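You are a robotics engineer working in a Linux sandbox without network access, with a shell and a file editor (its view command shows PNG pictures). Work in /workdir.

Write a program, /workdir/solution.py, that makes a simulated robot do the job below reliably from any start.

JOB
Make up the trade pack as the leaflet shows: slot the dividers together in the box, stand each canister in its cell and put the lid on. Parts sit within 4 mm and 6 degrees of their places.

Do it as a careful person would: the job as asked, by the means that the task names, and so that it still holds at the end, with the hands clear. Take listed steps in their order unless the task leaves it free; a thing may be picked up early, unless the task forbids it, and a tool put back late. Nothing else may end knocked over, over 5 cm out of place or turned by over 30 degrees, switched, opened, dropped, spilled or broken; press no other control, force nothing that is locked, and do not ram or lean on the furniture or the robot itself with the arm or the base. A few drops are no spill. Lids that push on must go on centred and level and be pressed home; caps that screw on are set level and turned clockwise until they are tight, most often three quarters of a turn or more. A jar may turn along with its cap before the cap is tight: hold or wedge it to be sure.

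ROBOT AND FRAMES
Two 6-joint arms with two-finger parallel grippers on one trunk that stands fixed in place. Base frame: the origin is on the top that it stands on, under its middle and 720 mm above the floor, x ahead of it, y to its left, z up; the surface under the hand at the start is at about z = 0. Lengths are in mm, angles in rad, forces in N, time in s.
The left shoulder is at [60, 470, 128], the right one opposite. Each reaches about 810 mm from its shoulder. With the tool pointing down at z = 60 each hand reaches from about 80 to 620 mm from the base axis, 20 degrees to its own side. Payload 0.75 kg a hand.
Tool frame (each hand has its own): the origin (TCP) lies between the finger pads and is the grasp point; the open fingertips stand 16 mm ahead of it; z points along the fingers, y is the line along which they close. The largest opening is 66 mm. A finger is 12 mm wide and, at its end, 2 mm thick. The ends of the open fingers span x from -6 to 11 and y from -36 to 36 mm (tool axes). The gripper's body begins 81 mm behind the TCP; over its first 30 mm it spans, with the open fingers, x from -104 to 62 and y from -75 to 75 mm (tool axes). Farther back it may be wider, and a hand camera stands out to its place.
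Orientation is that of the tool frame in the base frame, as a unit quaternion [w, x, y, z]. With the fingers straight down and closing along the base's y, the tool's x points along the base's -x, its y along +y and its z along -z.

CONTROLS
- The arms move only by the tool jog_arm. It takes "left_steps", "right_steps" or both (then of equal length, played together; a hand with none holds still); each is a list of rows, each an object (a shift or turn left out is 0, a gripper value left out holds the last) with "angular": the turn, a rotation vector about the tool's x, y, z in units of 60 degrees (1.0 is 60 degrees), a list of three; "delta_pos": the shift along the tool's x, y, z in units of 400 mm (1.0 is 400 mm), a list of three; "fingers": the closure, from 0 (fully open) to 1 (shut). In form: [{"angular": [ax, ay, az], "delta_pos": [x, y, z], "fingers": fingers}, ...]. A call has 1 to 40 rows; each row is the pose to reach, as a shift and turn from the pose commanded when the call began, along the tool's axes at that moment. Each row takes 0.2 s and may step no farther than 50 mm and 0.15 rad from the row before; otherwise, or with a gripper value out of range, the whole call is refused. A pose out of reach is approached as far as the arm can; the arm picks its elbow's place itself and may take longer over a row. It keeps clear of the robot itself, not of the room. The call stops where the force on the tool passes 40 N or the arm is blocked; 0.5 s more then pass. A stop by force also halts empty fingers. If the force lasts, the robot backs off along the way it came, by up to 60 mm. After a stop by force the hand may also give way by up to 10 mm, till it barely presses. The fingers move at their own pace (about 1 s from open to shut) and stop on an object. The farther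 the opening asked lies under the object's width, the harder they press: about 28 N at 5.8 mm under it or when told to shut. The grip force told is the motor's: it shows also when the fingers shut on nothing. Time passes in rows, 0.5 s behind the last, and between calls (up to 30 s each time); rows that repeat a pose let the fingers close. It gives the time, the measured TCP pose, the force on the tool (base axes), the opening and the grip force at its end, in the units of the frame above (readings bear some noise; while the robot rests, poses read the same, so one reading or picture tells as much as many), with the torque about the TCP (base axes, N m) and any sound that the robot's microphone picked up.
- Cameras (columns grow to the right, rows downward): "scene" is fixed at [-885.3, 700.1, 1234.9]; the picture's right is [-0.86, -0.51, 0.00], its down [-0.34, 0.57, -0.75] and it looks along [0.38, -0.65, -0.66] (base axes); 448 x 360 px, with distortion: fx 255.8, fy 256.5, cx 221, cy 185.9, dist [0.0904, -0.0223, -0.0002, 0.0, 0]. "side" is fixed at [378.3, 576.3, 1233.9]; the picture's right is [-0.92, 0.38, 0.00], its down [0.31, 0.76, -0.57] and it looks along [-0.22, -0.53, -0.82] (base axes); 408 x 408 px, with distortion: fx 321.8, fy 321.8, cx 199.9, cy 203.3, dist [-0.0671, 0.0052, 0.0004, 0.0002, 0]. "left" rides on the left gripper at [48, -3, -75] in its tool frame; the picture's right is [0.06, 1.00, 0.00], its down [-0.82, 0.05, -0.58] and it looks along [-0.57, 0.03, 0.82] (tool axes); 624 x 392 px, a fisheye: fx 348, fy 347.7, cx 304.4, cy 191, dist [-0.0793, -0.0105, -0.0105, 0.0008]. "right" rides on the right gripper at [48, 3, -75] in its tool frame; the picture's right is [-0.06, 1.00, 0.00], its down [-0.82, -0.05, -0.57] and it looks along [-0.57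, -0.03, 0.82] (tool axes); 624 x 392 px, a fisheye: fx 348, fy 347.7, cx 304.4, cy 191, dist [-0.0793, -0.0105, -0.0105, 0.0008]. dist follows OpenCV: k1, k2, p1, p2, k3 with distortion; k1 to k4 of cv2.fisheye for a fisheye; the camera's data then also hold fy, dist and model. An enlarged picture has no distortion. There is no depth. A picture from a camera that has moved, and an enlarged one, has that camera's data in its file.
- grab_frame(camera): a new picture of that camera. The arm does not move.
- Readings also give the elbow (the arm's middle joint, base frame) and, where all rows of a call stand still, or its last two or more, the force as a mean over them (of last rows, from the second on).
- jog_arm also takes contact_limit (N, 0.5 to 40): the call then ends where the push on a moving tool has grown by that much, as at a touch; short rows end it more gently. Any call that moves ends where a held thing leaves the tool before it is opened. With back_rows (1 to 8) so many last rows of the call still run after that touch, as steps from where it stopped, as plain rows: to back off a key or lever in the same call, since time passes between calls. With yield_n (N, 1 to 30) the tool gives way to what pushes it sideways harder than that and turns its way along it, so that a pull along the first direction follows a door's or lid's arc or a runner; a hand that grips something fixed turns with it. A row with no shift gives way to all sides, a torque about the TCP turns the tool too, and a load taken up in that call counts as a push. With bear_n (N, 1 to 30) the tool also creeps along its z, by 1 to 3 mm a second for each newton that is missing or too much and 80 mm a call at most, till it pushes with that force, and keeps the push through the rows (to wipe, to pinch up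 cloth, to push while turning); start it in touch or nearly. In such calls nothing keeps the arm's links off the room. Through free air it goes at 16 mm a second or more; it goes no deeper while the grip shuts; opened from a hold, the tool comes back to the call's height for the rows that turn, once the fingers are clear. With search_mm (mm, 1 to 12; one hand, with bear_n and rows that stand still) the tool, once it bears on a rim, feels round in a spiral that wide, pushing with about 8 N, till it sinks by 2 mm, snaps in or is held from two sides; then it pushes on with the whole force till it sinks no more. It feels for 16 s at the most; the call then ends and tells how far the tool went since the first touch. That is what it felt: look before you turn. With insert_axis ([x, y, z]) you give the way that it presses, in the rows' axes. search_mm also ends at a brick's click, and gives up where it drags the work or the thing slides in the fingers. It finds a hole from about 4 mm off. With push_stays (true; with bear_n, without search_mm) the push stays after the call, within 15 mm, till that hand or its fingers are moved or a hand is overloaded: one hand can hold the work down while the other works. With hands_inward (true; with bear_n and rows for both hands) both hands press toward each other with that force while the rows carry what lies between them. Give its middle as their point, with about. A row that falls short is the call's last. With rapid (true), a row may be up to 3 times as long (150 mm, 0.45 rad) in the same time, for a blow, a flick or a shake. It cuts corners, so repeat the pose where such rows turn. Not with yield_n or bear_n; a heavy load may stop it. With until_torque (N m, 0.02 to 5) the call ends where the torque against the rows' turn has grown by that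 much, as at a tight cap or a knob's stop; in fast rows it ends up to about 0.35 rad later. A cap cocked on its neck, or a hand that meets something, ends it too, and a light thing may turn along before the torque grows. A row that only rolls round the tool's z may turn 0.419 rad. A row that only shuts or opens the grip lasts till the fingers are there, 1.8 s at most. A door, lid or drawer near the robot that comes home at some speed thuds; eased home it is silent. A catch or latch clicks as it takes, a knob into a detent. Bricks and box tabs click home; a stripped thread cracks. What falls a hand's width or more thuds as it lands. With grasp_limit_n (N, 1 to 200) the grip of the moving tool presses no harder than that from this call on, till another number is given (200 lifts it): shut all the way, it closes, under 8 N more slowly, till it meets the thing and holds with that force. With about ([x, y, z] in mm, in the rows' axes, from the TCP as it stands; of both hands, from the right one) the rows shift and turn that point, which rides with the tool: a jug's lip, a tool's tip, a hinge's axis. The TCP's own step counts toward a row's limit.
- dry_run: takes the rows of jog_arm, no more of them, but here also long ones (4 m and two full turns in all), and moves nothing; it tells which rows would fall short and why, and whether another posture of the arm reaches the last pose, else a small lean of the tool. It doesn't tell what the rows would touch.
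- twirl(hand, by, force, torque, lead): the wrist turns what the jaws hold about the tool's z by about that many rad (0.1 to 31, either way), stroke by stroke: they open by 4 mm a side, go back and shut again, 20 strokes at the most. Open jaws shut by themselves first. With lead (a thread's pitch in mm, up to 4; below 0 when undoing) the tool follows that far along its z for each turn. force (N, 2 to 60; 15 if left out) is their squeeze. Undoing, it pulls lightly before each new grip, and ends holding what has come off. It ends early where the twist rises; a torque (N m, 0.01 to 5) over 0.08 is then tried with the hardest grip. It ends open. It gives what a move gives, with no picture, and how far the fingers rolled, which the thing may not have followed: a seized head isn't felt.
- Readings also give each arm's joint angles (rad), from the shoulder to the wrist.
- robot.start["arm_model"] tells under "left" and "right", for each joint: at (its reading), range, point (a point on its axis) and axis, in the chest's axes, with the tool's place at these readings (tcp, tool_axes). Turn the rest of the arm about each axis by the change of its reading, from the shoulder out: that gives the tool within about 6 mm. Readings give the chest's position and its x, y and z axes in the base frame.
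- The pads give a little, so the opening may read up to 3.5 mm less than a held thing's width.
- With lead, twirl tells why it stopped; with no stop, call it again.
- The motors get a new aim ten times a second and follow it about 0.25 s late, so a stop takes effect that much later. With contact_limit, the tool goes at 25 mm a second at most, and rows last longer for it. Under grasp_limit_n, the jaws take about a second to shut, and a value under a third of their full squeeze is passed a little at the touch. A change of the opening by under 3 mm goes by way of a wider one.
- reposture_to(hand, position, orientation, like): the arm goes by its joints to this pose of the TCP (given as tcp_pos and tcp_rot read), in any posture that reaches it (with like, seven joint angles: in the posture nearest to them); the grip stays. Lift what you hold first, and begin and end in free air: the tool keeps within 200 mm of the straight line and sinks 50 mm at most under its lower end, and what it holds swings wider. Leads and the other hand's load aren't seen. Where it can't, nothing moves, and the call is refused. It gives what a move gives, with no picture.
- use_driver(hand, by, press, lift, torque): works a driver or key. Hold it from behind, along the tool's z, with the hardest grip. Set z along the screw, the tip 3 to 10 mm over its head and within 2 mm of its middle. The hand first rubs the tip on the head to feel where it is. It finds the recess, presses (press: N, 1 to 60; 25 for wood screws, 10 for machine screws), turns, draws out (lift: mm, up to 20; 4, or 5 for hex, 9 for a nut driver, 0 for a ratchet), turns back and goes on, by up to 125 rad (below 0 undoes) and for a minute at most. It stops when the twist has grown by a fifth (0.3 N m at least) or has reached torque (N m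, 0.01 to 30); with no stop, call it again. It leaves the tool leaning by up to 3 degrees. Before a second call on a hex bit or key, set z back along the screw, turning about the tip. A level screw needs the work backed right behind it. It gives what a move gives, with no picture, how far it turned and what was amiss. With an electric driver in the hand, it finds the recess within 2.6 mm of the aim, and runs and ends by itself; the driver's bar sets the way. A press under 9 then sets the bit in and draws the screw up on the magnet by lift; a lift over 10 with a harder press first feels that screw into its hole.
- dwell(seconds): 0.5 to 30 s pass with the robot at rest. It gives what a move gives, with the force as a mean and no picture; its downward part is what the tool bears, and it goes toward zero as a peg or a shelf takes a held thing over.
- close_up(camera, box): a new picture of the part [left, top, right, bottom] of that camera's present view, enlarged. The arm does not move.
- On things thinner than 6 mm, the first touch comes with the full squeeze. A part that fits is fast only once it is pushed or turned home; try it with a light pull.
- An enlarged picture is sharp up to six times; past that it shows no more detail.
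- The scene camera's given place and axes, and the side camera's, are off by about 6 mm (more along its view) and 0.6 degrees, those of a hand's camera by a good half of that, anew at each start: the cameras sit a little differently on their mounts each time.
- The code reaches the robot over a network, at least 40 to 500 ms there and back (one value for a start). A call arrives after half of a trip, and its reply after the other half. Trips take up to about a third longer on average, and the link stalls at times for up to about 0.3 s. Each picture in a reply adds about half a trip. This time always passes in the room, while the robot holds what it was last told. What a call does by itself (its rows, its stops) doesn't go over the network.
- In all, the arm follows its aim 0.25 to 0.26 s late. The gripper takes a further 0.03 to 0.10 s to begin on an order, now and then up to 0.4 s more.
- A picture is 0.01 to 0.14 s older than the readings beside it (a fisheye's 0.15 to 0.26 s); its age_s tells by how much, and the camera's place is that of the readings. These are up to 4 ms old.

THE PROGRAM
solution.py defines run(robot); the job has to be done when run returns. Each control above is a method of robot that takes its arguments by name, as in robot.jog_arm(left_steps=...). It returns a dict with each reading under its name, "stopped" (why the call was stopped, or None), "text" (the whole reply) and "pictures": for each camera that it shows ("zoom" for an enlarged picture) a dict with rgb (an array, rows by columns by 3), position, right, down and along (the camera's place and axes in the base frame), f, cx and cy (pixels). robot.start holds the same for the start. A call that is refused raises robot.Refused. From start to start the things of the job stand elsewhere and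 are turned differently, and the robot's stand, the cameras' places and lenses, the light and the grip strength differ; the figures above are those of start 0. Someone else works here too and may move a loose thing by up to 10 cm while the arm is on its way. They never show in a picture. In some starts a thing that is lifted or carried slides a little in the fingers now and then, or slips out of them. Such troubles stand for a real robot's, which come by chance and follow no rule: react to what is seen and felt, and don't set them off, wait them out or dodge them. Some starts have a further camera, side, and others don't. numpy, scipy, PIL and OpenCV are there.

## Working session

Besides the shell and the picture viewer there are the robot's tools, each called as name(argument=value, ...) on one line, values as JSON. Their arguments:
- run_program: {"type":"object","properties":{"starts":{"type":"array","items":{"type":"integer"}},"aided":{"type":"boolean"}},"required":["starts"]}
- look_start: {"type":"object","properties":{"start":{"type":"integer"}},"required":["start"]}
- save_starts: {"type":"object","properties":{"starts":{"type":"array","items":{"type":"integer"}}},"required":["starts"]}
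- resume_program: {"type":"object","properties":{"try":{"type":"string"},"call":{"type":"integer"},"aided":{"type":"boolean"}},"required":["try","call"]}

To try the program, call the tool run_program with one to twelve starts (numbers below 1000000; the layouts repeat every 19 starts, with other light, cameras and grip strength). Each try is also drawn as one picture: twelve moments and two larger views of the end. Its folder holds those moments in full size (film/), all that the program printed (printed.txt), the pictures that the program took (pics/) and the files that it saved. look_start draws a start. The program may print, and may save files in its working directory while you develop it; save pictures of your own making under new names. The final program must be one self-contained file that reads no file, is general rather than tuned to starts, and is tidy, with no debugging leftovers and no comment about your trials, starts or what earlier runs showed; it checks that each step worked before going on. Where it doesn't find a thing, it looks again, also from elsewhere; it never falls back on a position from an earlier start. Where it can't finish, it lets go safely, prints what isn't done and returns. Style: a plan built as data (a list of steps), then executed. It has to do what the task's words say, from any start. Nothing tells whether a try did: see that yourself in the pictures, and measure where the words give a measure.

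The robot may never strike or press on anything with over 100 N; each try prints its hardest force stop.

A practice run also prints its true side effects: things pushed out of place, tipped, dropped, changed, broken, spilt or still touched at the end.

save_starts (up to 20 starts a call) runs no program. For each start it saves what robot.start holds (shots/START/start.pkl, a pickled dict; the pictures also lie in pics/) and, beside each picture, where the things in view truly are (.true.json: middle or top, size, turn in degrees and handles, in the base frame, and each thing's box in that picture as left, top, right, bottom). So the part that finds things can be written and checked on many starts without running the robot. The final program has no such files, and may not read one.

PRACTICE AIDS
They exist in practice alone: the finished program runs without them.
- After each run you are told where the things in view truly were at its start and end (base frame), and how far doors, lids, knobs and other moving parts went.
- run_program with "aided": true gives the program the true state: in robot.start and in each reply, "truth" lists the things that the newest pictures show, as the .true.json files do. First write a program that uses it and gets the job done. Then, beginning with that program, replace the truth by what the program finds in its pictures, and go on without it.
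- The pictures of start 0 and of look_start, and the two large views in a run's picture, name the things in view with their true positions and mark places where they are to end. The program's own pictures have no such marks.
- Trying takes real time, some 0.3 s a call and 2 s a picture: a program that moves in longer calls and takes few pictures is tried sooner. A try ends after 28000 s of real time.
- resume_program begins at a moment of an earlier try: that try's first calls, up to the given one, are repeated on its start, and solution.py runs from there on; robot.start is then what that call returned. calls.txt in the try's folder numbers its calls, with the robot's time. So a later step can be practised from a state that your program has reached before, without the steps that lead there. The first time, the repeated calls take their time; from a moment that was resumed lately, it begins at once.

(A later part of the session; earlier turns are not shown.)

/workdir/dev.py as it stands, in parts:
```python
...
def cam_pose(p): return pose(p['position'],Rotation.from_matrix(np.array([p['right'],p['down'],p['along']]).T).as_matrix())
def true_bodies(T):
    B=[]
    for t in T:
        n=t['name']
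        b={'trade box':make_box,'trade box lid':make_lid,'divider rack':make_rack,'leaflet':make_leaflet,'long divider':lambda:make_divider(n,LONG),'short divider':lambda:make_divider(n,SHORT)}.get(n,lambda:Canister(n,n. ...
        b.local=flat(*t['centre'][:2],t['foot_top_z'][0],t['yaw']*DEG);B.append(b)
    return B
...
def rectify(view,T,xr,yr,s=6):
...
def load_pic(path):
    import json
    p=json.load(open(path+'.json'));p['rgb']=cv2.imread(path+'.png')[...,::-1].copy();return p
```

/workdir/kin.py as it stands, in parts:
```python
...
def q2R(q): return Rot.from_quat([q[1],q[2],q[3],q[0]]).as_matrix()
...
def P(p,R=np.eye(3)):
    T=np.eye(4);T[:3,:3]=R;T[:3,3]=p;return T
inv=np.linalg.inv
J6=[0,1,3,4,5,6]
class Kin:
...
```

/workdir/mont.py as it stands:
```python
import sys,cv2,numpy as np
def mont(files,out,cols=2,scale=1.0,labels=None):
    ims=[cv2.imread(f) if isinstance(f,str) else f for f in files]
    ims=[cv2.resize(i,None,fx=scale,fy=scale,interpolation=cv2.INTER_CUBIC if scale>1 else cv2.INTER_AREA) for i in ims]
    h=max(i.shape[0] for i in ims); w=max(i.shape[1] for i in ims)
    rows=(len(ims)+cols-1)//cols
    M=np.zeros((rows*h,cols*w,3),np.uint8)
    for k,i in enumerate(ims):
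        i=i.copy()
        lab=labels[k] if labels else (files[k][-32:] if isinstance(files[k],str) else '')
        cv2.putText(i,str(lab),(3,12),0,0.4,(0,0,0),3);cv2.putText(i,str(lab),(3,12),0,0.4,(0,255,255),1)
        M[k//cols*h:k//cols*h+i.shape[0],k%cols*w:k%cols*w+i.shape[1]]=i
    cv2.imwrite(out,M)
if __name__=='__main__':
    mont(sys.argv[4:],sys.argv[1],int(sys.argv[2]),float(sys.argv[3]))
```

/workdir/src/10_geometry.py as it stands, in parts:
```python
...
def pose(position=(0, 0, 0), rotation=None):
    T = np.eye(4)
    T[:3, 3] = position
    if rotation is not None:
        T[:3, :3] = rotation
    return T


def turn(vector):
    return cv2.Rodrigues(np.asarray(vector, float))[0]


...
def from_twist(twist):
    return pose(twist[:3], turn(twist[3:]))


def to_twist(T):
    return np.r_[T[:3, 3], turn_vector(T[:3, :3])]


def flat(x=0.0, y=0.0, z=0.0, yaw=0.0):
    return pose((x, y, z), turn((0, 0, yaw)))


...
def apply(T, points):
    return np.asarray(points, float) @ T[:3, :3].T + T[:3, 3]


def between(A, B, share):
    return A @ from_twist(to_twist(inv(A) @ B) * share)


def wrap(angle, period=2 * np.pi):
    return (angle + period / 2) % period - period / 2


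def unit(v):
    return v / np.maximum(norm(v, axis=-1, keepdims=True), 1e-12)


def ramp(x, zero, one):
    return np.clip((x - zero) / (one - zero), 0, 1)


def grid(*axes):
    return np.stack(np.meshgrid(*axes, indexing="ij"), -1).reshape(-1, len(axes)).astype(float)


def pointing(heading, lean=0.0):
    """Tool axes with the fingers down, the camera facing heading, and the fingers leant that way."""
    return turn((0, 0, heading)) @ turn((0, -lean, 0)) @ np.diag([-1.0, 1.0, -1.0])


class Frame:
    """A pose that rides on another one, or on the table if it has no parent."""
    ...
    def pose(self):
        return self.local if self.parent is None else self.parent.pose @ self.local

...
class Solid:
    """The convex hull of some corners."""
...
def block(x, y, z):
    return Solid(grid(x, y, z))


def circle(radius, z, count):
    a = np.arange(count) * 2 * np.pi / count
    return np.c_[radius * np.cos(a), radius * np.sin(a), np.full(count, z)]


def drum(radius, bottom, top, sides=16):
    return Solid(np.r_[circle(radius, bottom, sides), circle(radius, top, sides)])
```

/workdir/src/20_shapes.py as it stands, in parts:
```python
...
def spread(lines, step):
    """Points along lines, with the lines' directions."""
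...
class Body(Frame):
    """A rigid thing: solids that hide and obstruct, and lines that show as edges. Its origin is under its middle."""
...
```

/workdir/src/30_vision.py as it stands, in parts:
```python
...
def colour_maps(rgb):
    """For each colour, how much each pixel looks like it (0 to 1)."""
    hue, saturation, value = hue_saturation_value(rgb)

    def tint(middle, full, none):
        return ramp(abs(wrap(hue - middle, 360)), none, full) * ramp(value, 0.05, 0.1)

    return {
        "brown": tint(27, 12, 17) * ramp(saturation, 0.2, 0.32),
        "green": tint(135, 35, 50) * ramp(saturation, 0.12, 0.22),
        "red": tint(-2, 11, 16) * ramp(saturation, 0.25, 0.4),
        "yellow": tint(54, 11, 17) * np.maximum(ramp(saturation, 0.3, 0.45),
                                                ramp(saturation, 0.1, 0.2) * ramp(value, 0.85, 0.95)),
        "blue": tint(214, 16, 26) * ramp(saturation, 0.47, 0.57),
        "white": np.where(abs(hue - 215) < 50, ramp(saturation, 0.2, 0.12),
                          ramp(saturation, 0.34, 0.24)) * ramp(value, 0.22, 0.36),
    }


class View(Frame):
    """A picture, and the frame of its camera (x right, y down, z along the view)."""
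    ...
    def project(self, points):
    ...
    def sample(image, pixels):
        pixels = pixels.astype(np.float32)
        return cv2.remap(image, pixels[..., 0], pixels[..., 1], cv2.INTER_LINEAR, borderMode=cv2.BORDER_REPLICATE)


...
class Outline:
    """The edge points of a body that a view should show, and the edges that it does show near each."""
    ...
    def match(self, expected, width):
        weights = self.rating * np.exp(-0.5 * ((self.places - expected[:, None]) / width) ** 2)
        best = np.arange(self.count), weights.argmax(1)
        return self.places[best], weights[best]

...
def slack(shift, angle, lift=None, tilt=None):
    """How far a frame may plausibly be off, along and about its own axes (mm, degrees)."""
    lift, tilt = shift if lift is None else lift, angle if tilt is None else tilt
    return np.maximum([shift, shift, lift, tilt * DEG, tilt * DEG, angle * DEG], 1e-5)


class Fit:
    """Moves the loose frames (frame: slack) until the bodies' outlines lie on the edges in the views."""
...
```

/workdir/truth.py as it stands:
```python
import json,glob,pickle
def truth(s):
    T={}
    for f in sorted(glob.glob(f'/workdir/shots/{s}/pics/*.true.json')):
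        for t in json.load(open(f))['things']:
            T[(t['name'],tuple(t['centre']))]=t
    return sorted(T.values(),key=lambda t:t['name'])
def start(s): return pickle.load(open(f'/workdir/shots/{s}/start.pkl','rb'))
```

View /workdir/v/a.png

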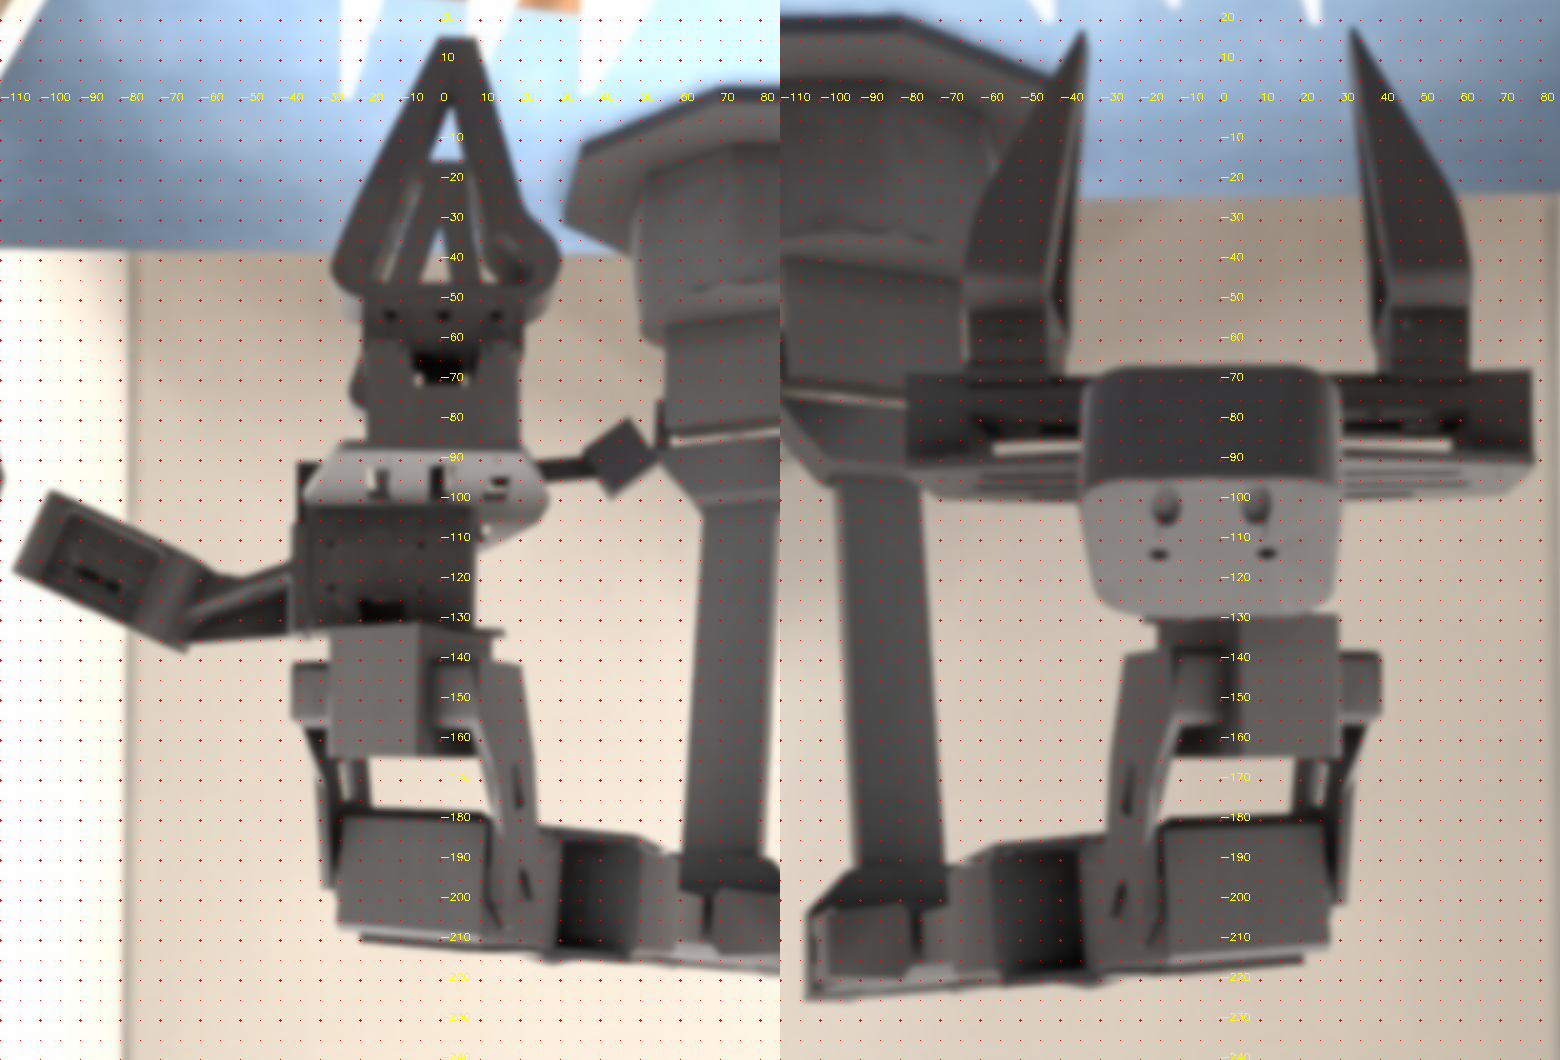

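```bash
cd /workdir; python3 - <<'E'
import re
s=open('src/30_vision.py').read()
s=s.replace('''        "white": np.where''','''        "black": ramp(saturation, 0.3, 0.2) * ramp(value, 0.55, 0.4),
        "white": np.where''')
open('src/30_vision.py','w').write(s)
E
cat > an7.py <<'E'
from dev import *
from kin import Kin,J6,q2R
from scipy.optimize import least_squares
def nominal(st,h):
    k=Kin(st,h);return inv(pose(st[h+'_tcp_pos'],q2R(st[h+'_tcp_rot'])))@cam_pose(st['pictures'][h])
S=[start(s) for s in range(20)]
NM={}
for h in ('left','right'):
    a=np.array([nominal(st,h) for st in S]);NM[h]=pose(a[:,:3,3].mean(0),Rotation.from_matrix(a[:,:3,:3]).mean().as_matrix());print(np.round(NM[h],4).tolist(),a[:,:3,3].std(0))
D=[];n=0
for st in S:
    for h in ('left','right'): D.append((View(st['pictures'][h],NM[h]),NM[h],n,66.));n+=1
log=pickle.load(open('runs/007_start29/log.pkl','rb'));c=0
for t,h,q,r in log:
    if t!='pic':last=r
    elif c<20: c+=1;D.append((View(list(r['pictures'].values())[0],NM[h]),NM[h],n+(h=='right'),last[h+'_grip_width']))
n+=2
g0=np.array([7,0,16, -2,0,16, 7,1.5,16, 22,24,-30, -28,2,-42.]);g=g0.copy();m=np.zeros((n,6))
def lines(g,s,w):
    A,B,A2,C,Dd=g.reshape(5,3)*[1,s,1]+[0,s*w/2,0]
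    return [(A+.1*(B-A),A+.9*(B-A)),(A2+.03*(C-A2),A2+.8*(C-A2)),(B+.03*(Dd-B),B+.9*(Dd-B))]
def finger(g,s,w,k=None):
    c=g.reshape(5,3)*[1,s,1]+[0,s*w/2,0];c=np.r_[c,[[-28,s*(w/2+27),-42],[24,s*(w/2+5),-42]]]
    L=lines(g,s,w);return Body('f','black',[Solid(c)],L if k is None else [L[k]])
for it in range(4):
    M=[]
    for v,N,i,w in D:
        v.local=N@from_twist(m[i])
        if it==0:
            F=[finger(g,s,w) for s in (1,-1)];Fit([v],F,F,{v:slack(4,.4)},span=int(v.focal[0]*.1))
            if w>60:m[i]=to_twist(inv(N)@v.local)
        mm=[]
        for s in (1,-1):
            for k in range(3):
                if w<5 and k!=1:continue
                f=finger(g,s,w,k);o=Outline(v,f,[f],8)
                if not o.count:continue
                pl,wt=o.match(np.zeros(o.count),4 if it<2 else 1.5);ok=wt>.15
                a,b=f.lines[0];t=(o.local-a)@(b-a)/((b-a)@(b-a))
                mm.append((s,k,t[ok],(o.pixels+pl[:,None]*o.normals)[ok],o.normals[ok]))
        M.append(mm)
    def res1(j,g,mi):
        v,N,i,w=D[j];v.local=N@from_twist(mi);P=[]
        for s,k,t,px,nm in M[j]:
            a,b=lines(g,s,w)[k];P.append(a+t[:,None]*(b-a))
        return ((v.project(np.concatenate(P))-np.concatenate([x[3] for x in M[j]]))*np.concatenate([x[4] for x in M[j]])).sum(1)
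    for _ in range(4):
        pw=np.r_[np.tile([.1,.1,.1],5),np.tile(slack(3.5,.3)**-2,n)*30];pw[[2,5,8,11,14]]=1e4
        H=np.diag(pw);b=-pw*np.r_[g-g0,m.ravel()];allr=[]
        for j,(v,N,i,w) in enumerate(D):
            x=np.r_[g,m[i]];r=res1(j,g,m[i]);J=np.array([(res1(j,y[:15],y[15:])-r)/1e-5 for y in x+1e-5*np.eye(21)]).T
            W=1/(1+(r/.7)**2);ix=np.r_[:15,15+6*i:21+6*i];H[np.ix_(ix,ix)]+=J.T@(J*W[:,None]);b[ix]-=J.T@(W*r);allr.append(r)
        d=np.linalg.solve(H,b);g+=d[:15];m+=d[15:].reshape(-1,6)
    print(g.reshape(5,3).round(2).tolist(),np.median(np.abs(np.concatenate(allr))),len(np.concatenate(allr)))
sc=[1,1,1,57.3,57.3,57.3]
print(m[:-2:2].mean(0)*sc,m[1:-2:2].mean(0)*sc,m.std(0)*sc,abs(m).max(0)*sc);print(m[-2:]*sc,m[20:22]*sc)
# sill
B=true_bodies(truth(10))
for name,y in (('runs/003_start10/pics/004_zoom',-100),('runs/003_start10/pics/008_zoom',-200),('runs/004_start10/pics/003_left',100)):
    p=load_pic(name);v=View(p,cam_pose(p));Fit([v],B,B,{v:slack(6,1)},span=30)
    z=np.arange(150,400);prof=View.sample(v.rgb,v.project(np.c_[0*z+550,np.full(len(z),y),z])[None])[0].mean(1);gr=np.gradient(cv2.GaussianBlur(prof[None],(0,0),1)[0])
    print(v.pose[:3,3],[(int(z[k]),round(float(gr[k]),1)) for k in range(1,len(z)-1) if abs(gr[k])>2 and abs(gr[k])>=max(abs(gr[k-1]),abs(gr[k+1]))])
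# mast
pts=[]
ims=[]
for s,c in ((0,'side'),(9,'scene'),(16,'scene'),(2,'scene')):
    p=S[s]['pictures'][c];v=View(p,cam_pose(p));B=true_bodies(truth(s));Fit([v],B,B,{v:slack(6,.6)},span=12)
    ims.append(rectify(v,flat(yaw=np.arctan2(*v.pose[1::-1,3])+np.pi/2)@pose((0,0,0),turn((np.pi/2,0,0))),(-150,150),(-50,900),.7) if 0 else View.sample(v.rgb,v.project(apply(flat(yaw=np.arctan2(*v.pose[1::-1,3])+np.pi/2)@pose((0,0,0),turn((np.pi/2,0,0))),np.stack([*np.meshgrid(np.arange(-200,200,2),np.arange(950,-50,-2)),np.zeros((500,200))],-1))))[...,::-1].astype(np.uint8).copy())
    for z in range(0,901,100):
        for x in (-50,0,50): cv2.circle(ims[-1],((x+200)//2,(950-z)//2),1,(0,0,255),-1)
mont(ims,'v/a.png',4)
E
python3 an7.py
```

```text
[[0.0602, -0.817, -0.5734, 47.836], [0.9982, 0.0494, 0.0344, -2.8915], [0.0003, -0.5745, 0.8185, -73.4895], [0.0, 0.0, 0.0, 1.0]] [0.29 0.39 0.22]
[[-0.0605, -0.8169, -0.5736, 47.9838], [0.9982, -0.0492, -0.0352, 2.6672], [0.0006, -0.5746, 0.8184, -74.2592], [0.0, 0.0, 0.0, 1.0]] [1.12 0.81 0.34]
[[6.48, 0.43, 16.0], [1.27, 0.2, 16.0], [8.7, -4.41, 16.0], [20.07, 31.07, -30.0], [-23.54, 1.71, -42.0]] 2.4823952102712985 3985
[[7.0, 0.0, 16.0], [0.1, 3.62, 16.0], [10.5, -7.62, 16.0], [17.55, 33.07, -30.0], [-24.21, 2.38, -42.0]] 1.9767186937384835 1985
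[[7.0, 0.0, 16.0], [-2.0, 0.0, 16.0], [10.39, -4.63, 16.0], [18.79, 23.75, -30.0], [-28.0, 2.0, -42.0]] 0.9009600240423016 1439
[[7.0, 0.0, 16.0], [-2.57, 0.44, 16.0], [10.1, -1.82, 16.0], [18.51, 22.46, -30.0], [-32.0, 3.63, -42.0]] 0.629877689635586 2349
[ 0.17  0.32  0.11 -0.    0.   -0.  ] [-0.18 -0.17  0.01  0.   -0.    0.  ] [0.94 2.03 0.63 0.02 0.02 0.04] [1.96 4.89 1.4  0.06 0.03 0.07]
[[ 1.23  1.32 -1.31  0.02  0.02 -0.06]
 [-0.44 -3.95 -0.88  0.04  0.01 -0.07]] [[ 1.63 -0.64 -0.13  0.    0.03 -0.03]
 [ 0.49  2.64  1.11 -0.03  0.01 -0.02]]
[-826.48  605.49 1540.66] [(168, 23.1), (197, -12.6), (206, 8.8), (217, -3.5), (221, 7.6), (261, -20.3), (273, 19.9), (296, 3.5)]
[-1937.81  1136.16  1425.22] [(240, -9.6), (278, 17.5), (300, 4.7)]
[187.38 107.37 300.21] [(174, 27.7), (205, -9.7), (208, 3.8), (211, -10.3), (215, 13.6), (233, 2.2), (239, -39.9), (245, -4.2), (249, 9.6), (256, 32.6), (263, -34.4), (279, 22.4), (345, -31.4), (392, 5.6)]
```

View /workdir/v/a.png

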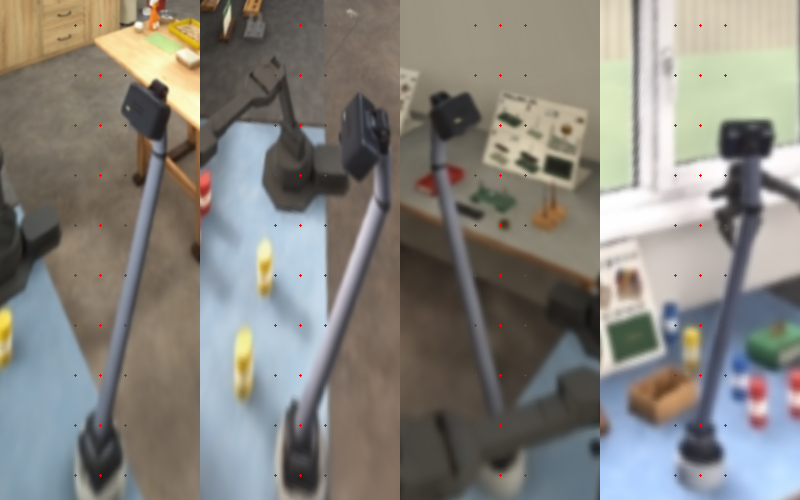

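```bash
cd /workdir; sed -n '1,/^def finger/p' an7.py | head -n -1 > an8.py; cat >> an8.py <<'E'
ims=[]
for j,mm in ((57,[0,3.3,-7.5,0,0.0075,0]),(59,[-.25,-2.07,0,0,0,0]),(49,[0,3.3,-7.5,0,0.0075,0])):
    v,N,i,w=D[j];v.local=N@from_twist(np.array(mm));im=v.rgb[...,::-1].astype(np.uint8).copy()
    for s in (1,-1):
        for p in v.project(spread(lines(g,s,w),1.5)[0]): cv2.circle(im,tuple(p.round().astype(int)),1,(0,0,255),-1)
    ims.append(im)
mont(ims,'v/a.png',3)
E
python3 an8.py >/dev/null
```

```text
(no output)
```

View /workdir/v/a.png

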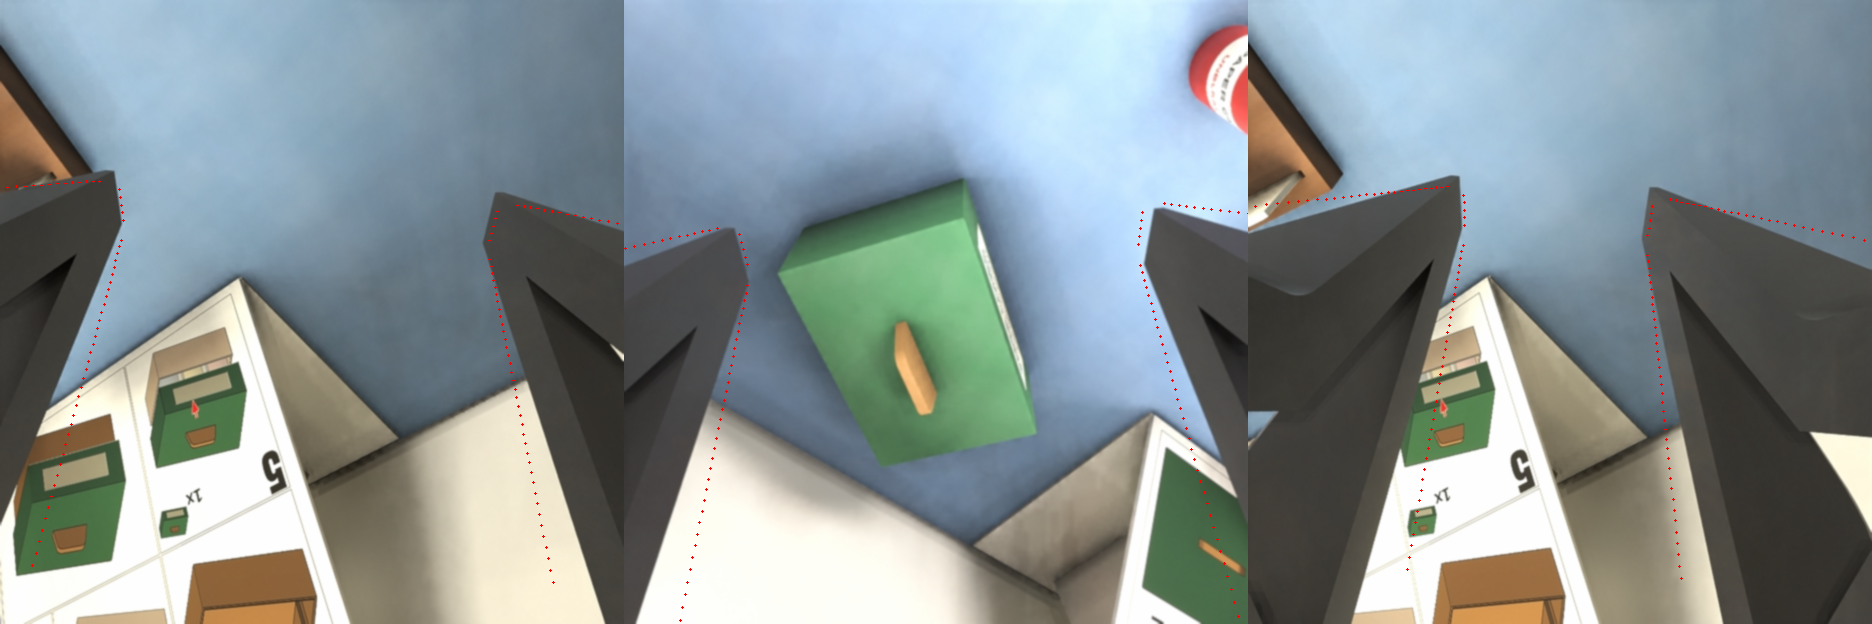

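```bash
cd /workdir; python3 - <<'E'
s=open('an7.py').read()
a=s.index('for it in range(4):');b=s.index('    def res1')
s=s[:a]+'''
from collections import defaultdict
acc=defaultdict(list)
for t,h,q,r in log:
    if t!='pic':last=r
    elif h in r['pictures']: acc[h].append(inv(pose(last[h+'_tcp_pos'],q2R(last[h+'_tcp_rot'])))@cam_pose(r['pictures'][h]))
for h in acc:
    a=np.array(acc[h]);NM[h][:]=pose(np.median(a[:,:3,3],0),Rotation.from_matrix(a[:,:3,:3]).mean().as_matrix());print('steady',NM[h][:3,3])
obs={57:[(-1,(115,172),(122,222),(0,484),(0,184)),(1,(496,192),(484,243),(594,624),(624,232))],49:[(-1,(211,177),(214,227),(102,624),(0,200)),(1,(402,187),(395,238),(476,624),(624,270))],59:[(-1,(110,229),(124,281),(0,597),(0,252)),(1,(531,209),(521,263),(624,525),(624,227))]}
def r0(x):
    r=[]
    for j,L in obs.items():
        v,N,i,w=D[j];v.local=N@pose(x[15:18] if j!=59 else x[18:21])
        for s,pa,pb,pd,pc in L:
            A,B,A2,C,Dd=v.project(x[:15].reshape(5,3)*[1,s,1]+[0,s*w/2,0]);cr=lambda a,b:a[0]*b[1]-a[1]*b[0]
            r+=[*(A-pa),*(B-pb),cr(unit(Dd-B),pd-B),cr(unit(C-A2),pc-A2)]
    return np.r_[r,(x[:15]-g0)*np.tile([.3,.3,100],5),(x[6:9]-x[:3]-[0,1.5,0])*30,(x[15:]-[0,3.3,-7.5,-.25,-2,0])]
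o=least_squares(r0,np.r_[g0,0,3.3,-7.5,0,-2,0]);g=o.x[:15].copy();g0=g.copy();print(o.x,o.cost)
for it in range(4):
    M=[]
    for v,N,i,w in D:
        v.local=N@from_twist(m[i])
        if it==0 and w>60:
            F=[finger(g,s,w) for s in (1,-1)];Fit([v],F,F,{v:slack(4,.4)},span=int(v.focal[0]*.1));m[i]=to_twist(inv(N)@v.local)
    for v,N,i,w in D:
        v.local=N@from_twist(m[i])
        mm=[]
        for s in (1,-1):
            for k in range(3):
                if w<5 and k!=1:continue
                f=finger(g,s,w,k);o=Outline(v,f,[f],8)
                if not o.count:continue
                pl,wt=o.match(np.zeros(o.count),4 if it<2 else 1.5);ok=wt>.15
                a,b=f.lines[0];t=(o.local-a)@(b-a)/((b-a)@(b-a))
                mm.append((s,k,t[ok],(o.pixels+pl[:,None]*o.normals)[ok],o.normals[ok]))
        M.append(mm)
'''+s[b:s.index('# sill')].replace('**-2,n)*30','**-2,n)')
open('an7.py','w').write(s)
E
python3 an7.py
```

```text
[[0.0602, -0.817, -0.5734, 47.836], [0.9982, 0.0494, 0.0344, -2.8915], [0.0003, -0.5745, 0.8185, -73.4895], [0.0, 0.0, 0.0, 1.0]] [0.29 0.39 0.22]
[[-0.0605, -0.8169, -0.5736, 47.9838], [0.9982, -0.0492, -0.0352, 2.6672], [0.0006, -0.5746, 0.8184, -74.2592], [0.0, 0.0, 0.0, 1.0]] [1.12 0.81 0.34]
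steady [ 48.25  -3.04 -73.51]
steady [ 47.72   3.99 -74.27]
[  7.51   0.35  16.    -2.4    0.4   16.     7.53   1.85  16.    16.84  31.1  -30.   -18.85   4.69 -42.     2.02   5.2   -9.09  -1.49  -3.62   2.25] 528.5554104037093
[[7.6, -0.23, 16.0], [-0.93, -0.27, 16.0], [9.27, 0.27, 16.0], [18.13, 20.98, -30.0], [-21.87, 5.56, -42.0]] 0.13377004205410614 5574
[[6.57, -0.23, 16.0], [-0.89, -0.28, 16.0], [9.46, -0.14, 16.0], [18.54, 20.15, -30.0], [-22.0, 5.61, -42.0]] 0.13954142022719596 5632
[[7.64, -0.21, 16.0], [-0.91, -0.27, 16.0], [9.39, -0.01, 16.0], [18.48, 20.26, -30.0], [-22.04, 5.61, -42.0]] 0.12711595242398313 5579
[[7.51, -0.22, 16.0], [-0.91, -0.27, 16.0], [9.36, 0.11, 16.0], [18.45, 20.38, -30.0], [-22.05, 5.62, -42.0]] 0.1243382765355529 5574
[-0.02  1.18 -0.73 -0.04  0.23  0.04] [-1.5   0.16 -0.55 -0.02 -0.12  0.08] [2.11 2.23 4.23 0.15 0.21 0.23] [ 5.32  4.79 16.59  0.34  0.48  0.53]
[[ 0.85  4.23 -7.51  0.3   0.48  0.19]
 [-2.03 -4.4   2.11  0.27 -0.07 -0.5 ]] [[ 1.77 -1.91  6.21 -0.15  0.33  0.11]
 [-1.22  3.88 -2.11 -0.04  0.09 -0.1 ]]
```

```bash
cd /workdir
cat > src/40_arm.py <<'E'


# ---------------------------------------------------------------- the robot

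JOINTS = [0, 1, 3, 4, 5, 6]
OPEN = 66.0
PAD = np.array([3.0, 0.0, 8.0])
SHOULDER_SAG = 3.5e-5


def make_finger(side):
    """A finger in the tool's frame, as it stands when shut."""
    mirror = np.array([1, side, 1])
    blade = [(-0.9, -0.2, 16), (7.5, -0.2, 16), (8.6, 1.2, 16), (-0.9, 1.5, 16), (18.45, 20.4, -30),
             (-22, 23, -30), (-22.05, 5.6, -42), (20, 5.6, -42), (-26, 26, -42), (20, 26, -42)]
    knuckle = grid((-26, 27), (9, 29), (-32, -48))
    root = grid((-24, 22), (7, 30), (-48, -81))
    lines = [((6.7, -0.22, 16), (-0.1, -0.27, 16)), ((9.9, 1.3, 13.2), (16.2, 15.3, -18.5)),
             ((-1.5, -0.1, 14.3), (-19.9, 5.0, -36.2))]
    solids = [Solid(np.array(corners) * mirror) for corners in (blade, knuckle, root)]
    return Body("finger", "black", solids, np.array(lines) * mirror, blur=1.2)


def make_palm():
    return Body("palm", "black", [block((-28, 26), (-75, 75), (-97, -81)), block((-40, 14), (-30, 30), (-134, -97)),
                                  block((-104, -38), (-25, 25), (-138, -92)), block((26, 62), (-12, 12), (-102, -72))], blur=3.0)


def make_link(length):
    return Body("link", "black", [drum(38, -25, length + 25, 8)], blur=3.0)


def make_mast():
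    pole = Solid(np.r_[circle(24, 100, 8), circle(24, 600, 8) + (-170, 0, 0)])
    return Body("mast", "black", [drum(50, 0, 110), pole], blur=3.0)


def skin(body, step):
    """Points all over the edges of a body's solids."""
    lines = []
    for solid in body.solids:
        on_face = abs(solid.corners @ solid.normals.T + solid.offsets) < 0.01
        lines += [(solid.corners[i], solid.corners[j]) for i, j in itertools.combinations(range(len(on_face)), 2)
                  if (on_face[i] & on_face[j]).sum() >= 2]
    return np.r_[body.corners, spread(lines, step)[0]]


class Kinematics:
    """A six-joint arm whose last three axes meet in the wrist."""

    def __init__(self, start, side):
        model = start["arm_model"][side]
        chest = pose(start["chest position"], Rotation.from_matrix(np.transpose(start["chest axes"])).as_matrix())
        self.at = np.array(model["at"])[JOINTS]
        self.points = apply(chest, np.array(model["point"])[JOINTS])
        self.axes = unit(np.array(model["axis"])[JOINTS] @ chest[:3, :3].T)
        self.tool = chest @ pose(model["tcp"], Rotation.from_matrix(np.transpose(model["tool_axes"])).as_matrix())
        straight = np.r_[self.at[:3], 0, 0, 0]
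        moves = self.moves(straight)
        self.points = np.array([apply(T, p) for T, p in zip(moves, self.points)])
        self.axes = np.array([T[:3, :3] @ a for T, a in zip(moves, self.axes)])
        self.tool, self.at = moves[-1] @ self.tool, straight
        self.shoulder, elbow, wrist = self.points[[1, 2, 4]]
        self.lengths = norm(elbow - self.shoulder), norm(wrist - elbow)
        self.wrist_in_tool = apply(inv(self.tool), wrist)
        self.rest = self.triangle(wrist)
        self.wrist_axes = np.array([self.axes[3], self.axes[4], np.cross(self.axes[3], self.axes[4])]).T
        self.low, self.high = (np.array(model["range"])[JOINTS] + (0.13, -0.13)).T
        self.low[2:5], self.high[3] = (0.45, -1.7, 0.3), 1.7

    def moves(self, q):
        T, moves = np.eye(4), []
        for point, axis, angle in zip(self.points, self.axes, q - self.at):
            R = turn(axis * angle)
            T = T @ pose(point - R @ point, R)
            moves.append(T)
        return moves

    def forward(self, q):
        return self.moves(q)[-1] @ self.tool

    def bones(self, q):
        moves = self.moves(q)
        return apply(moves[2], self.points[2]), apply(moves[4], self.points[4]), moves[-1] @ self.tool

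    def triangle(self, wrist):
        (x, y, z), (a, b) = wrist - self.shoulder, self.lengths
        c = np.sqrt(x * x + y * y + z * z)
        rise = np.arctan2(z, np.hypot(x, y)) + np.arccos(np.clip((a * a + c * c - b * b) / (2 * a * c), -1, 1))
        bend = np.arccos(np.clip((c * c - a * a - b * b) / (2 * a * b), -1, 1))
        return np.array([np.arctan2(y, x) * np.sign(self.axes[0, 2]), -rise, bend])

    def inverse(self, T):
        q = self.at + np.r_[self.triangle(apply(T, self.wrist_in_tool)) - self.rest, 0, 0, 0]
        M = self.wrist_axes.T @ self.moves(q)[2][:3, :3].T @ T[:3, :3] @ self.tool[:3, :3].T @ self.wrist_axes
        q[3:] = np.arctan2(M[1, 0], -M[2, 0]), np.arccos(np.clip(M[0, 0], -1, 1)), np.arctan2(M[0, 1], M[0, 2])
        return q


class Arm:
    """One arm. Joint angles are true ones: the readings plus offsets that are learnt from the pictures."""

    def __init__(self, robot, side):
        self.robot, self.side = robot, side
        self.sign = 1 if side == "left" else -1
        self.kinematics = Kinematics(robot.start, side)
        self.offsets, self.trim, self.lag = np.zeros(6), np.zeros(6), np.zeros(6)
        self.tool = Frame()
        self.fingers, self.palm = [make_finger(s) for s in (1, -1)], make_palm()
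        self.links = [make_link(length) for length in (*self.kinematics.lengths, 45)]
        self.foot = Body("foot", "black", [drum(110, 0, 22), drum(62, 0, 160)], blur=3.0)
        self.foot.local = flat(*self.kinematics.shoulder[:2])
        for body in (*self.fingers, self.palm):
            body.parent = self.tool
        self.finger_skin, self.palm_skin = skin(self.fingers[0], 6), skin(self.palm, 20)
        self.held, self.grip, self.gains = None, OPEN, np.ones(3)
        self.read(robot.start)
        self.command = self.reading
        self.lens = robot.start["pictures"][side]
        axes = Rotation.from_matrix(np.transpose([self.lens[k] for k in ("right", "down", "along")])).as_matrix()
        self.camera = Frame(inv(self.reading) @ pose(self.lens["position"], axes), self.tool)

    @property
    def bodies(self):
        return [*self.fingers, self.palm, *self.links, self.foot]

    @property
    def q(self):
        return self.angles + self.offsets + self.trim

    def read(self, reply):
        w, x, y, z = reply[f"{self.side}_tcp_rot"]
        self.reading = pose(reply[f"{self.side}_tcp_pos"], Rotation.from_quat([x, y, z, w]).as_matrix())
        self.angles = np.array(reply[f"{self.side}_joint angles"])[JOINTS]
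        self.opening = reply[f"{self.side}_grip_width"]
        self.force = np.array(reply[f"{self.side}_ft_force"])
        self.set_model(self.q, self.opening)

    def set_model(self, q, opening):
        elbow, wrist, self.tool.local = self.kinematics.bones(q)
        joints = [self.kinematics.shoulder, elbow, wrist, self.tool.local[:3, 3]]
        for link, a, b in zip(self.links, joints, joints[1:]):
            link.local = pose(a, Rotation.align_vectors([b - a], [(0, 0, 1)])[0].as_matrix())
        for finger, side in zip(self.fingers, (1, -1)):
            finger.local = pose((0, side * opening / 2, 0))

    def solve(self, T):
        """The joint angles for a pose of the tool, or None if it is out of reach."""
        q = self.kinematics.inverse(T)
        return q if self.leeway(q).min() >= 0 else None

    def leeway(self, q):
        return np.minimum(q - self.offsets - self.kinematics.low, self.kinematics.high - q + self.offsets)

    def points(self, q, opening, load=()):
        """Points on the fingers, the palm and a load, then along the links, with their radii."""
        elbow, wrist, T = self.kinematics.bones(q)
        finger = self.finger_skin + (0, opening / 2, 0)
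        hand = apply(T, np.concatenate([finger, finger * (1, -1, 1), self.palm_skin, np.reshape(load, (-1, 3))]))
        links = np.r_[np.linspace(elbow, wrist, 9), np.linspace(wrist, apply(T, (0, 0, -150)), 3)]
        return np.r_[hand, links], np.r_[np.zeros(len(hand)), np.full(len(links), 40.0)]

    def jog(self, poses, **options):
        """Commands poses in turn; tells whether all of them were carried out."""
        for first in range(0, len(poses), 40):
            twists = [to_twist(inv(self.command) @ T) for T in poses[first:first + 40]]
            rows = [{"delta_pos": (t[:3] / 400).tolist(), "angular": (t[3:] / (60 * DEG)).tolist(),
                     "fingers": float(1 - self.grip / OPEN)} for t in twists]
            reply = self.robot.jog_arm(**{f"{self.side}_steps": rows}, **options)
            self.read(reply)
            if reply["stopped"] or "out of reach" in reply["text"]:
                self.command = self.reading
                return False
            self.command = self.command @ from_twist(twists[-1])
        return True

    def follow(self, path, step=35.0, **options):
        """Goes through a list of joint angles, allowing for how far the soft joints trail their command."""
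        def outreach(q):
            return norm(self.kinematics.bones(q)[1][:2] - self.kinematics.shoulder[:2])

        sag = [SHOULDER_SAG * (outreach(q) - outreach(self.q)) * np.eye(6)[1] for q in path]
        aims = np.array([self.kinematics.inverse(self.command), *(np.array(path) - self.offsets - self.trim - self.lag - sag)])
        fine = np.concatenate([np.linspace(a, b, 2 + int(abs(b - a).max() / 0.05))[1:] for a, b in zip(aims, aims[1:])])
        fine = np.r_[aims[:1], fine]
        poses = [self.kinematics.forward(q) for q in fine]
        twists = np.array([to_twist(inv(a) @ b) for a, b in zip(poses, poses[1:])])
        rows = np.r_[0, np.cumsum(np.maximum(norm(twists[:, :3], axis=1) / step, norm(twists[:, 3:], axis=1) / 0.135) + 1e-9)]
        pace = np.r_[0.4, 0.8, np.ones(int(np.ceil(rows[-1] - 2.2))), 0.7, 0.3] if rows[-1] > 1.5 else np.ones(int(rows[-1]) + 1)
        marks = np.cumsum(pace) / pace.sum() * rows[-1]
        poses = [self.kinematics.forward(q) for q in np.transpose([np.interp(marks, rows, joint) for joint in fine.T])]
        done = self.jog(poses + poses[-1:] * 2, **options)
        if done:
            self.lag = np.clip(self.angles - aims[-1], -0.05, 0.05)
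        return done

    def line(self, start, goal):
        """Joint angles along a straight line of the tool, or None if part of it is out of reach."""
        count = 1 + int(norm(goal[:3, 3] - start[:3, 3]) / 20)
        path = [self.solve(between(start, goal, (k + 1) / count)) for k in range(count)]
        return None if any(q is None for q in path) else path

    def set_grip(self, opening):
        self.grip = opening
        self.jog([self.command])
E
cat > build.py <<'E'
import glob,sys
src=''.join(open(f).read() for f in sorted(glob.glob('/workdir/src/[0-8]*.py')))
if sys.argv[1:]!=['final']:
    for a in sys.argv[1:]: src+='\n\n'+open(a).read()
    src+='\n\n'+open('/workdir/wrap.py').read()
open('/workdir/solution.py','w').write(src);compile(src,'s','exec');print(len(src.split('\n')),'lines')
E
cat > wrap.py <<'E'
import pickle, time, traceback
_run = run
class _Rec:
    def __init__(s, robot): s._r = robot; s.start = robot.start; s.Refused = robot.Refused; s.log = [('start', {}, robot.start)]
    def __getattr__(s, name):
        def call(**kw):
            r = getattr(s._r, name)(**kw); s.log.append((name, kw, r))
            if r.get('stopped') or 'out of reach' in r['text'] or 'sound' in r['text'] or 'heard' in r['text']:
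                note('!!', [l for l in r['text'].split('\n') if not l.startswith(('left_', 'right_', 'chest', 'clock', 'left joints', 'right joints'))])
            return r
        return call
_NOTES = []
def note(*a):
    _NOTES.append('[%d] ' % (len(_REC.log) - 1) + ' '.join(str(np.round(x, 2)) if isinstance(x, (float, np.ndarray)) else str(x) for x in a))
def run(robot):
    global _REC
    np.set_printoptions(precision=2, suppress=True, linewidth=200)
    _REC = _Rec(robot); t = time.time(); c = time.process_time()
    try: _run(_REC)
    finally:
        print('real %.0f s cpu %.0f s' % (time.time() - t, time.process_time() - c))
        for _, _, r in _REC.log:
            for p in r.get('pictures', {}).values():
                if isinstance(p['rgb'], np.ndarray): p['rgb'] = cv2.imencode('.webp', p['rgb'][..., ::-1], [cv2.IMWRITE_WEBP_QUALITY, 101])[1].tobytes()
        pickle.dump(_REC.log, open('log.pkl', 'wb')); open('notes.txt', 'w').write('\n'.join(_NOTES) + '\n')
E
cat > probe.py <<'E'
SURVEY=[(170,400,300,0,5),(230,130,260,80,0),(170,220,300,-10,5),(200,80,250,-30,5),(200,300,280,-80,0),(260,250,280,-165,0)]
def run(robot):
    arms=[Arm(robot,s) for s in ('left','right')]
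    def go(a,x,y,z,h,l):
        T=pose((x,a.sign*y,z),pointing(a.sign*h*DEG,l*DEG));q=a.solve(T)
        if q is None: print('unreachable',x,y,z,a.kinematics.inverse(T));return
        a.follow([q]);note(a.side,to_twist(inv(T)@a.tool.pose)[:3],a.lag*1000)
    for a in arms: go(a,250,420,290,-20,0)
    for a in arms:
        for s in SURVEY:
            go(a,*s);robot.grab_frame(camera=a.side)
        go(a,250,420,290,-20,0)
E
python3 build.py probe.py; cat >> dev.py <<'E'
def load(path):
    log=pickle.load(open(path+'/log.pkl','rb'))
    for _,_,r in log:
        for p in r.get('pictures',{}).values():
            if isinstance(p['rgb'],bytes): p['rgb']=cv2.imdecode(np.frombuffer(p['rgb'],np.uint8),1)[...,::-1].copy()
    return log
class Stub:
    class Refused(Exception): pass
    def __init__(s,st): s.start=st
E
python3 - <<'E'
import sys;sys.path.insert(0,'/workdir')
from dev import *
exec(open('/workdir/probe.py').read())
for side in ('left','right'):
    a=Arm(Stub(start(3)),side);k=a.kinematics
    q=np.array([.5,.2,1.2,.4,1.3,-2.]);print(k.inverse(k.forward(q))*1000-q*1000,k.lengths,k.wrist_in_tool,len(a.points(q,60)[0]))
    for x,y,z,h,l in SURVEY+[(250,420,290,-20,0)]:
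        q=k.inverse(pose((x,a.sign*y,z),pointing(a.sign*h*DEG,l*DEG)));print(q,a.leeway(q).min().round(2))
E
```

```text
721 lines
[-0.17  0.28 -0.52 -0.03  0.3  -0.09] (np.float64(305.9194992150713), np.float64(299.96734819985784)) [  -0.08   -0.04 -199.72] 730
[ 0.65 -0.76  1.94 -0.05  1.88  0.63] 0.19
[1.11 0.08 1.37 0.   1.69 2.5 ] 0.37
[ 1.21 -0.29  1.64 -0.08  1.75  1.02] 0.32
[ 1.25  0.15  1.31 -0.06  1.62  0.73] 0.45
[ 0.88 -0.44  1.83 -0.    1.76 -0.51] 0.31
[ 0.83 -0.19  1.61 -0.    1.72 -2.05] 0.34
[ 0.26 -0.51  1.84 -0.    1.81 -0.09] 0.26
[ 0.07 -0.13  0.17  0.04  0.09  0.05] (np.float64(305.88579568198327), np.float64(299.95901387498986)) [  -0.04   -0.05 -199.72] 730
[ 0.65 -0.76  1.94 -0.05  1.88  0.63] 0.19
[1.11 0.08 1.37 0.   1.69 2.5 ] 0.37
[ 1.21 -0.29  1.64 -0.08  1.75  1.02] 0.32
[ 1.25  0.15  1.31 -0.06  1.62  0.73] 0.45
[ 0.88 -0.44  1.83 -0.    1.76 -0.52] 0.31
[ 0.83 -0.19  1.61 -0.    1.72 -2.05] 0.34
[ 0.26 -0.51  1.84 -0.    1.81 -0.09] 0.26
```

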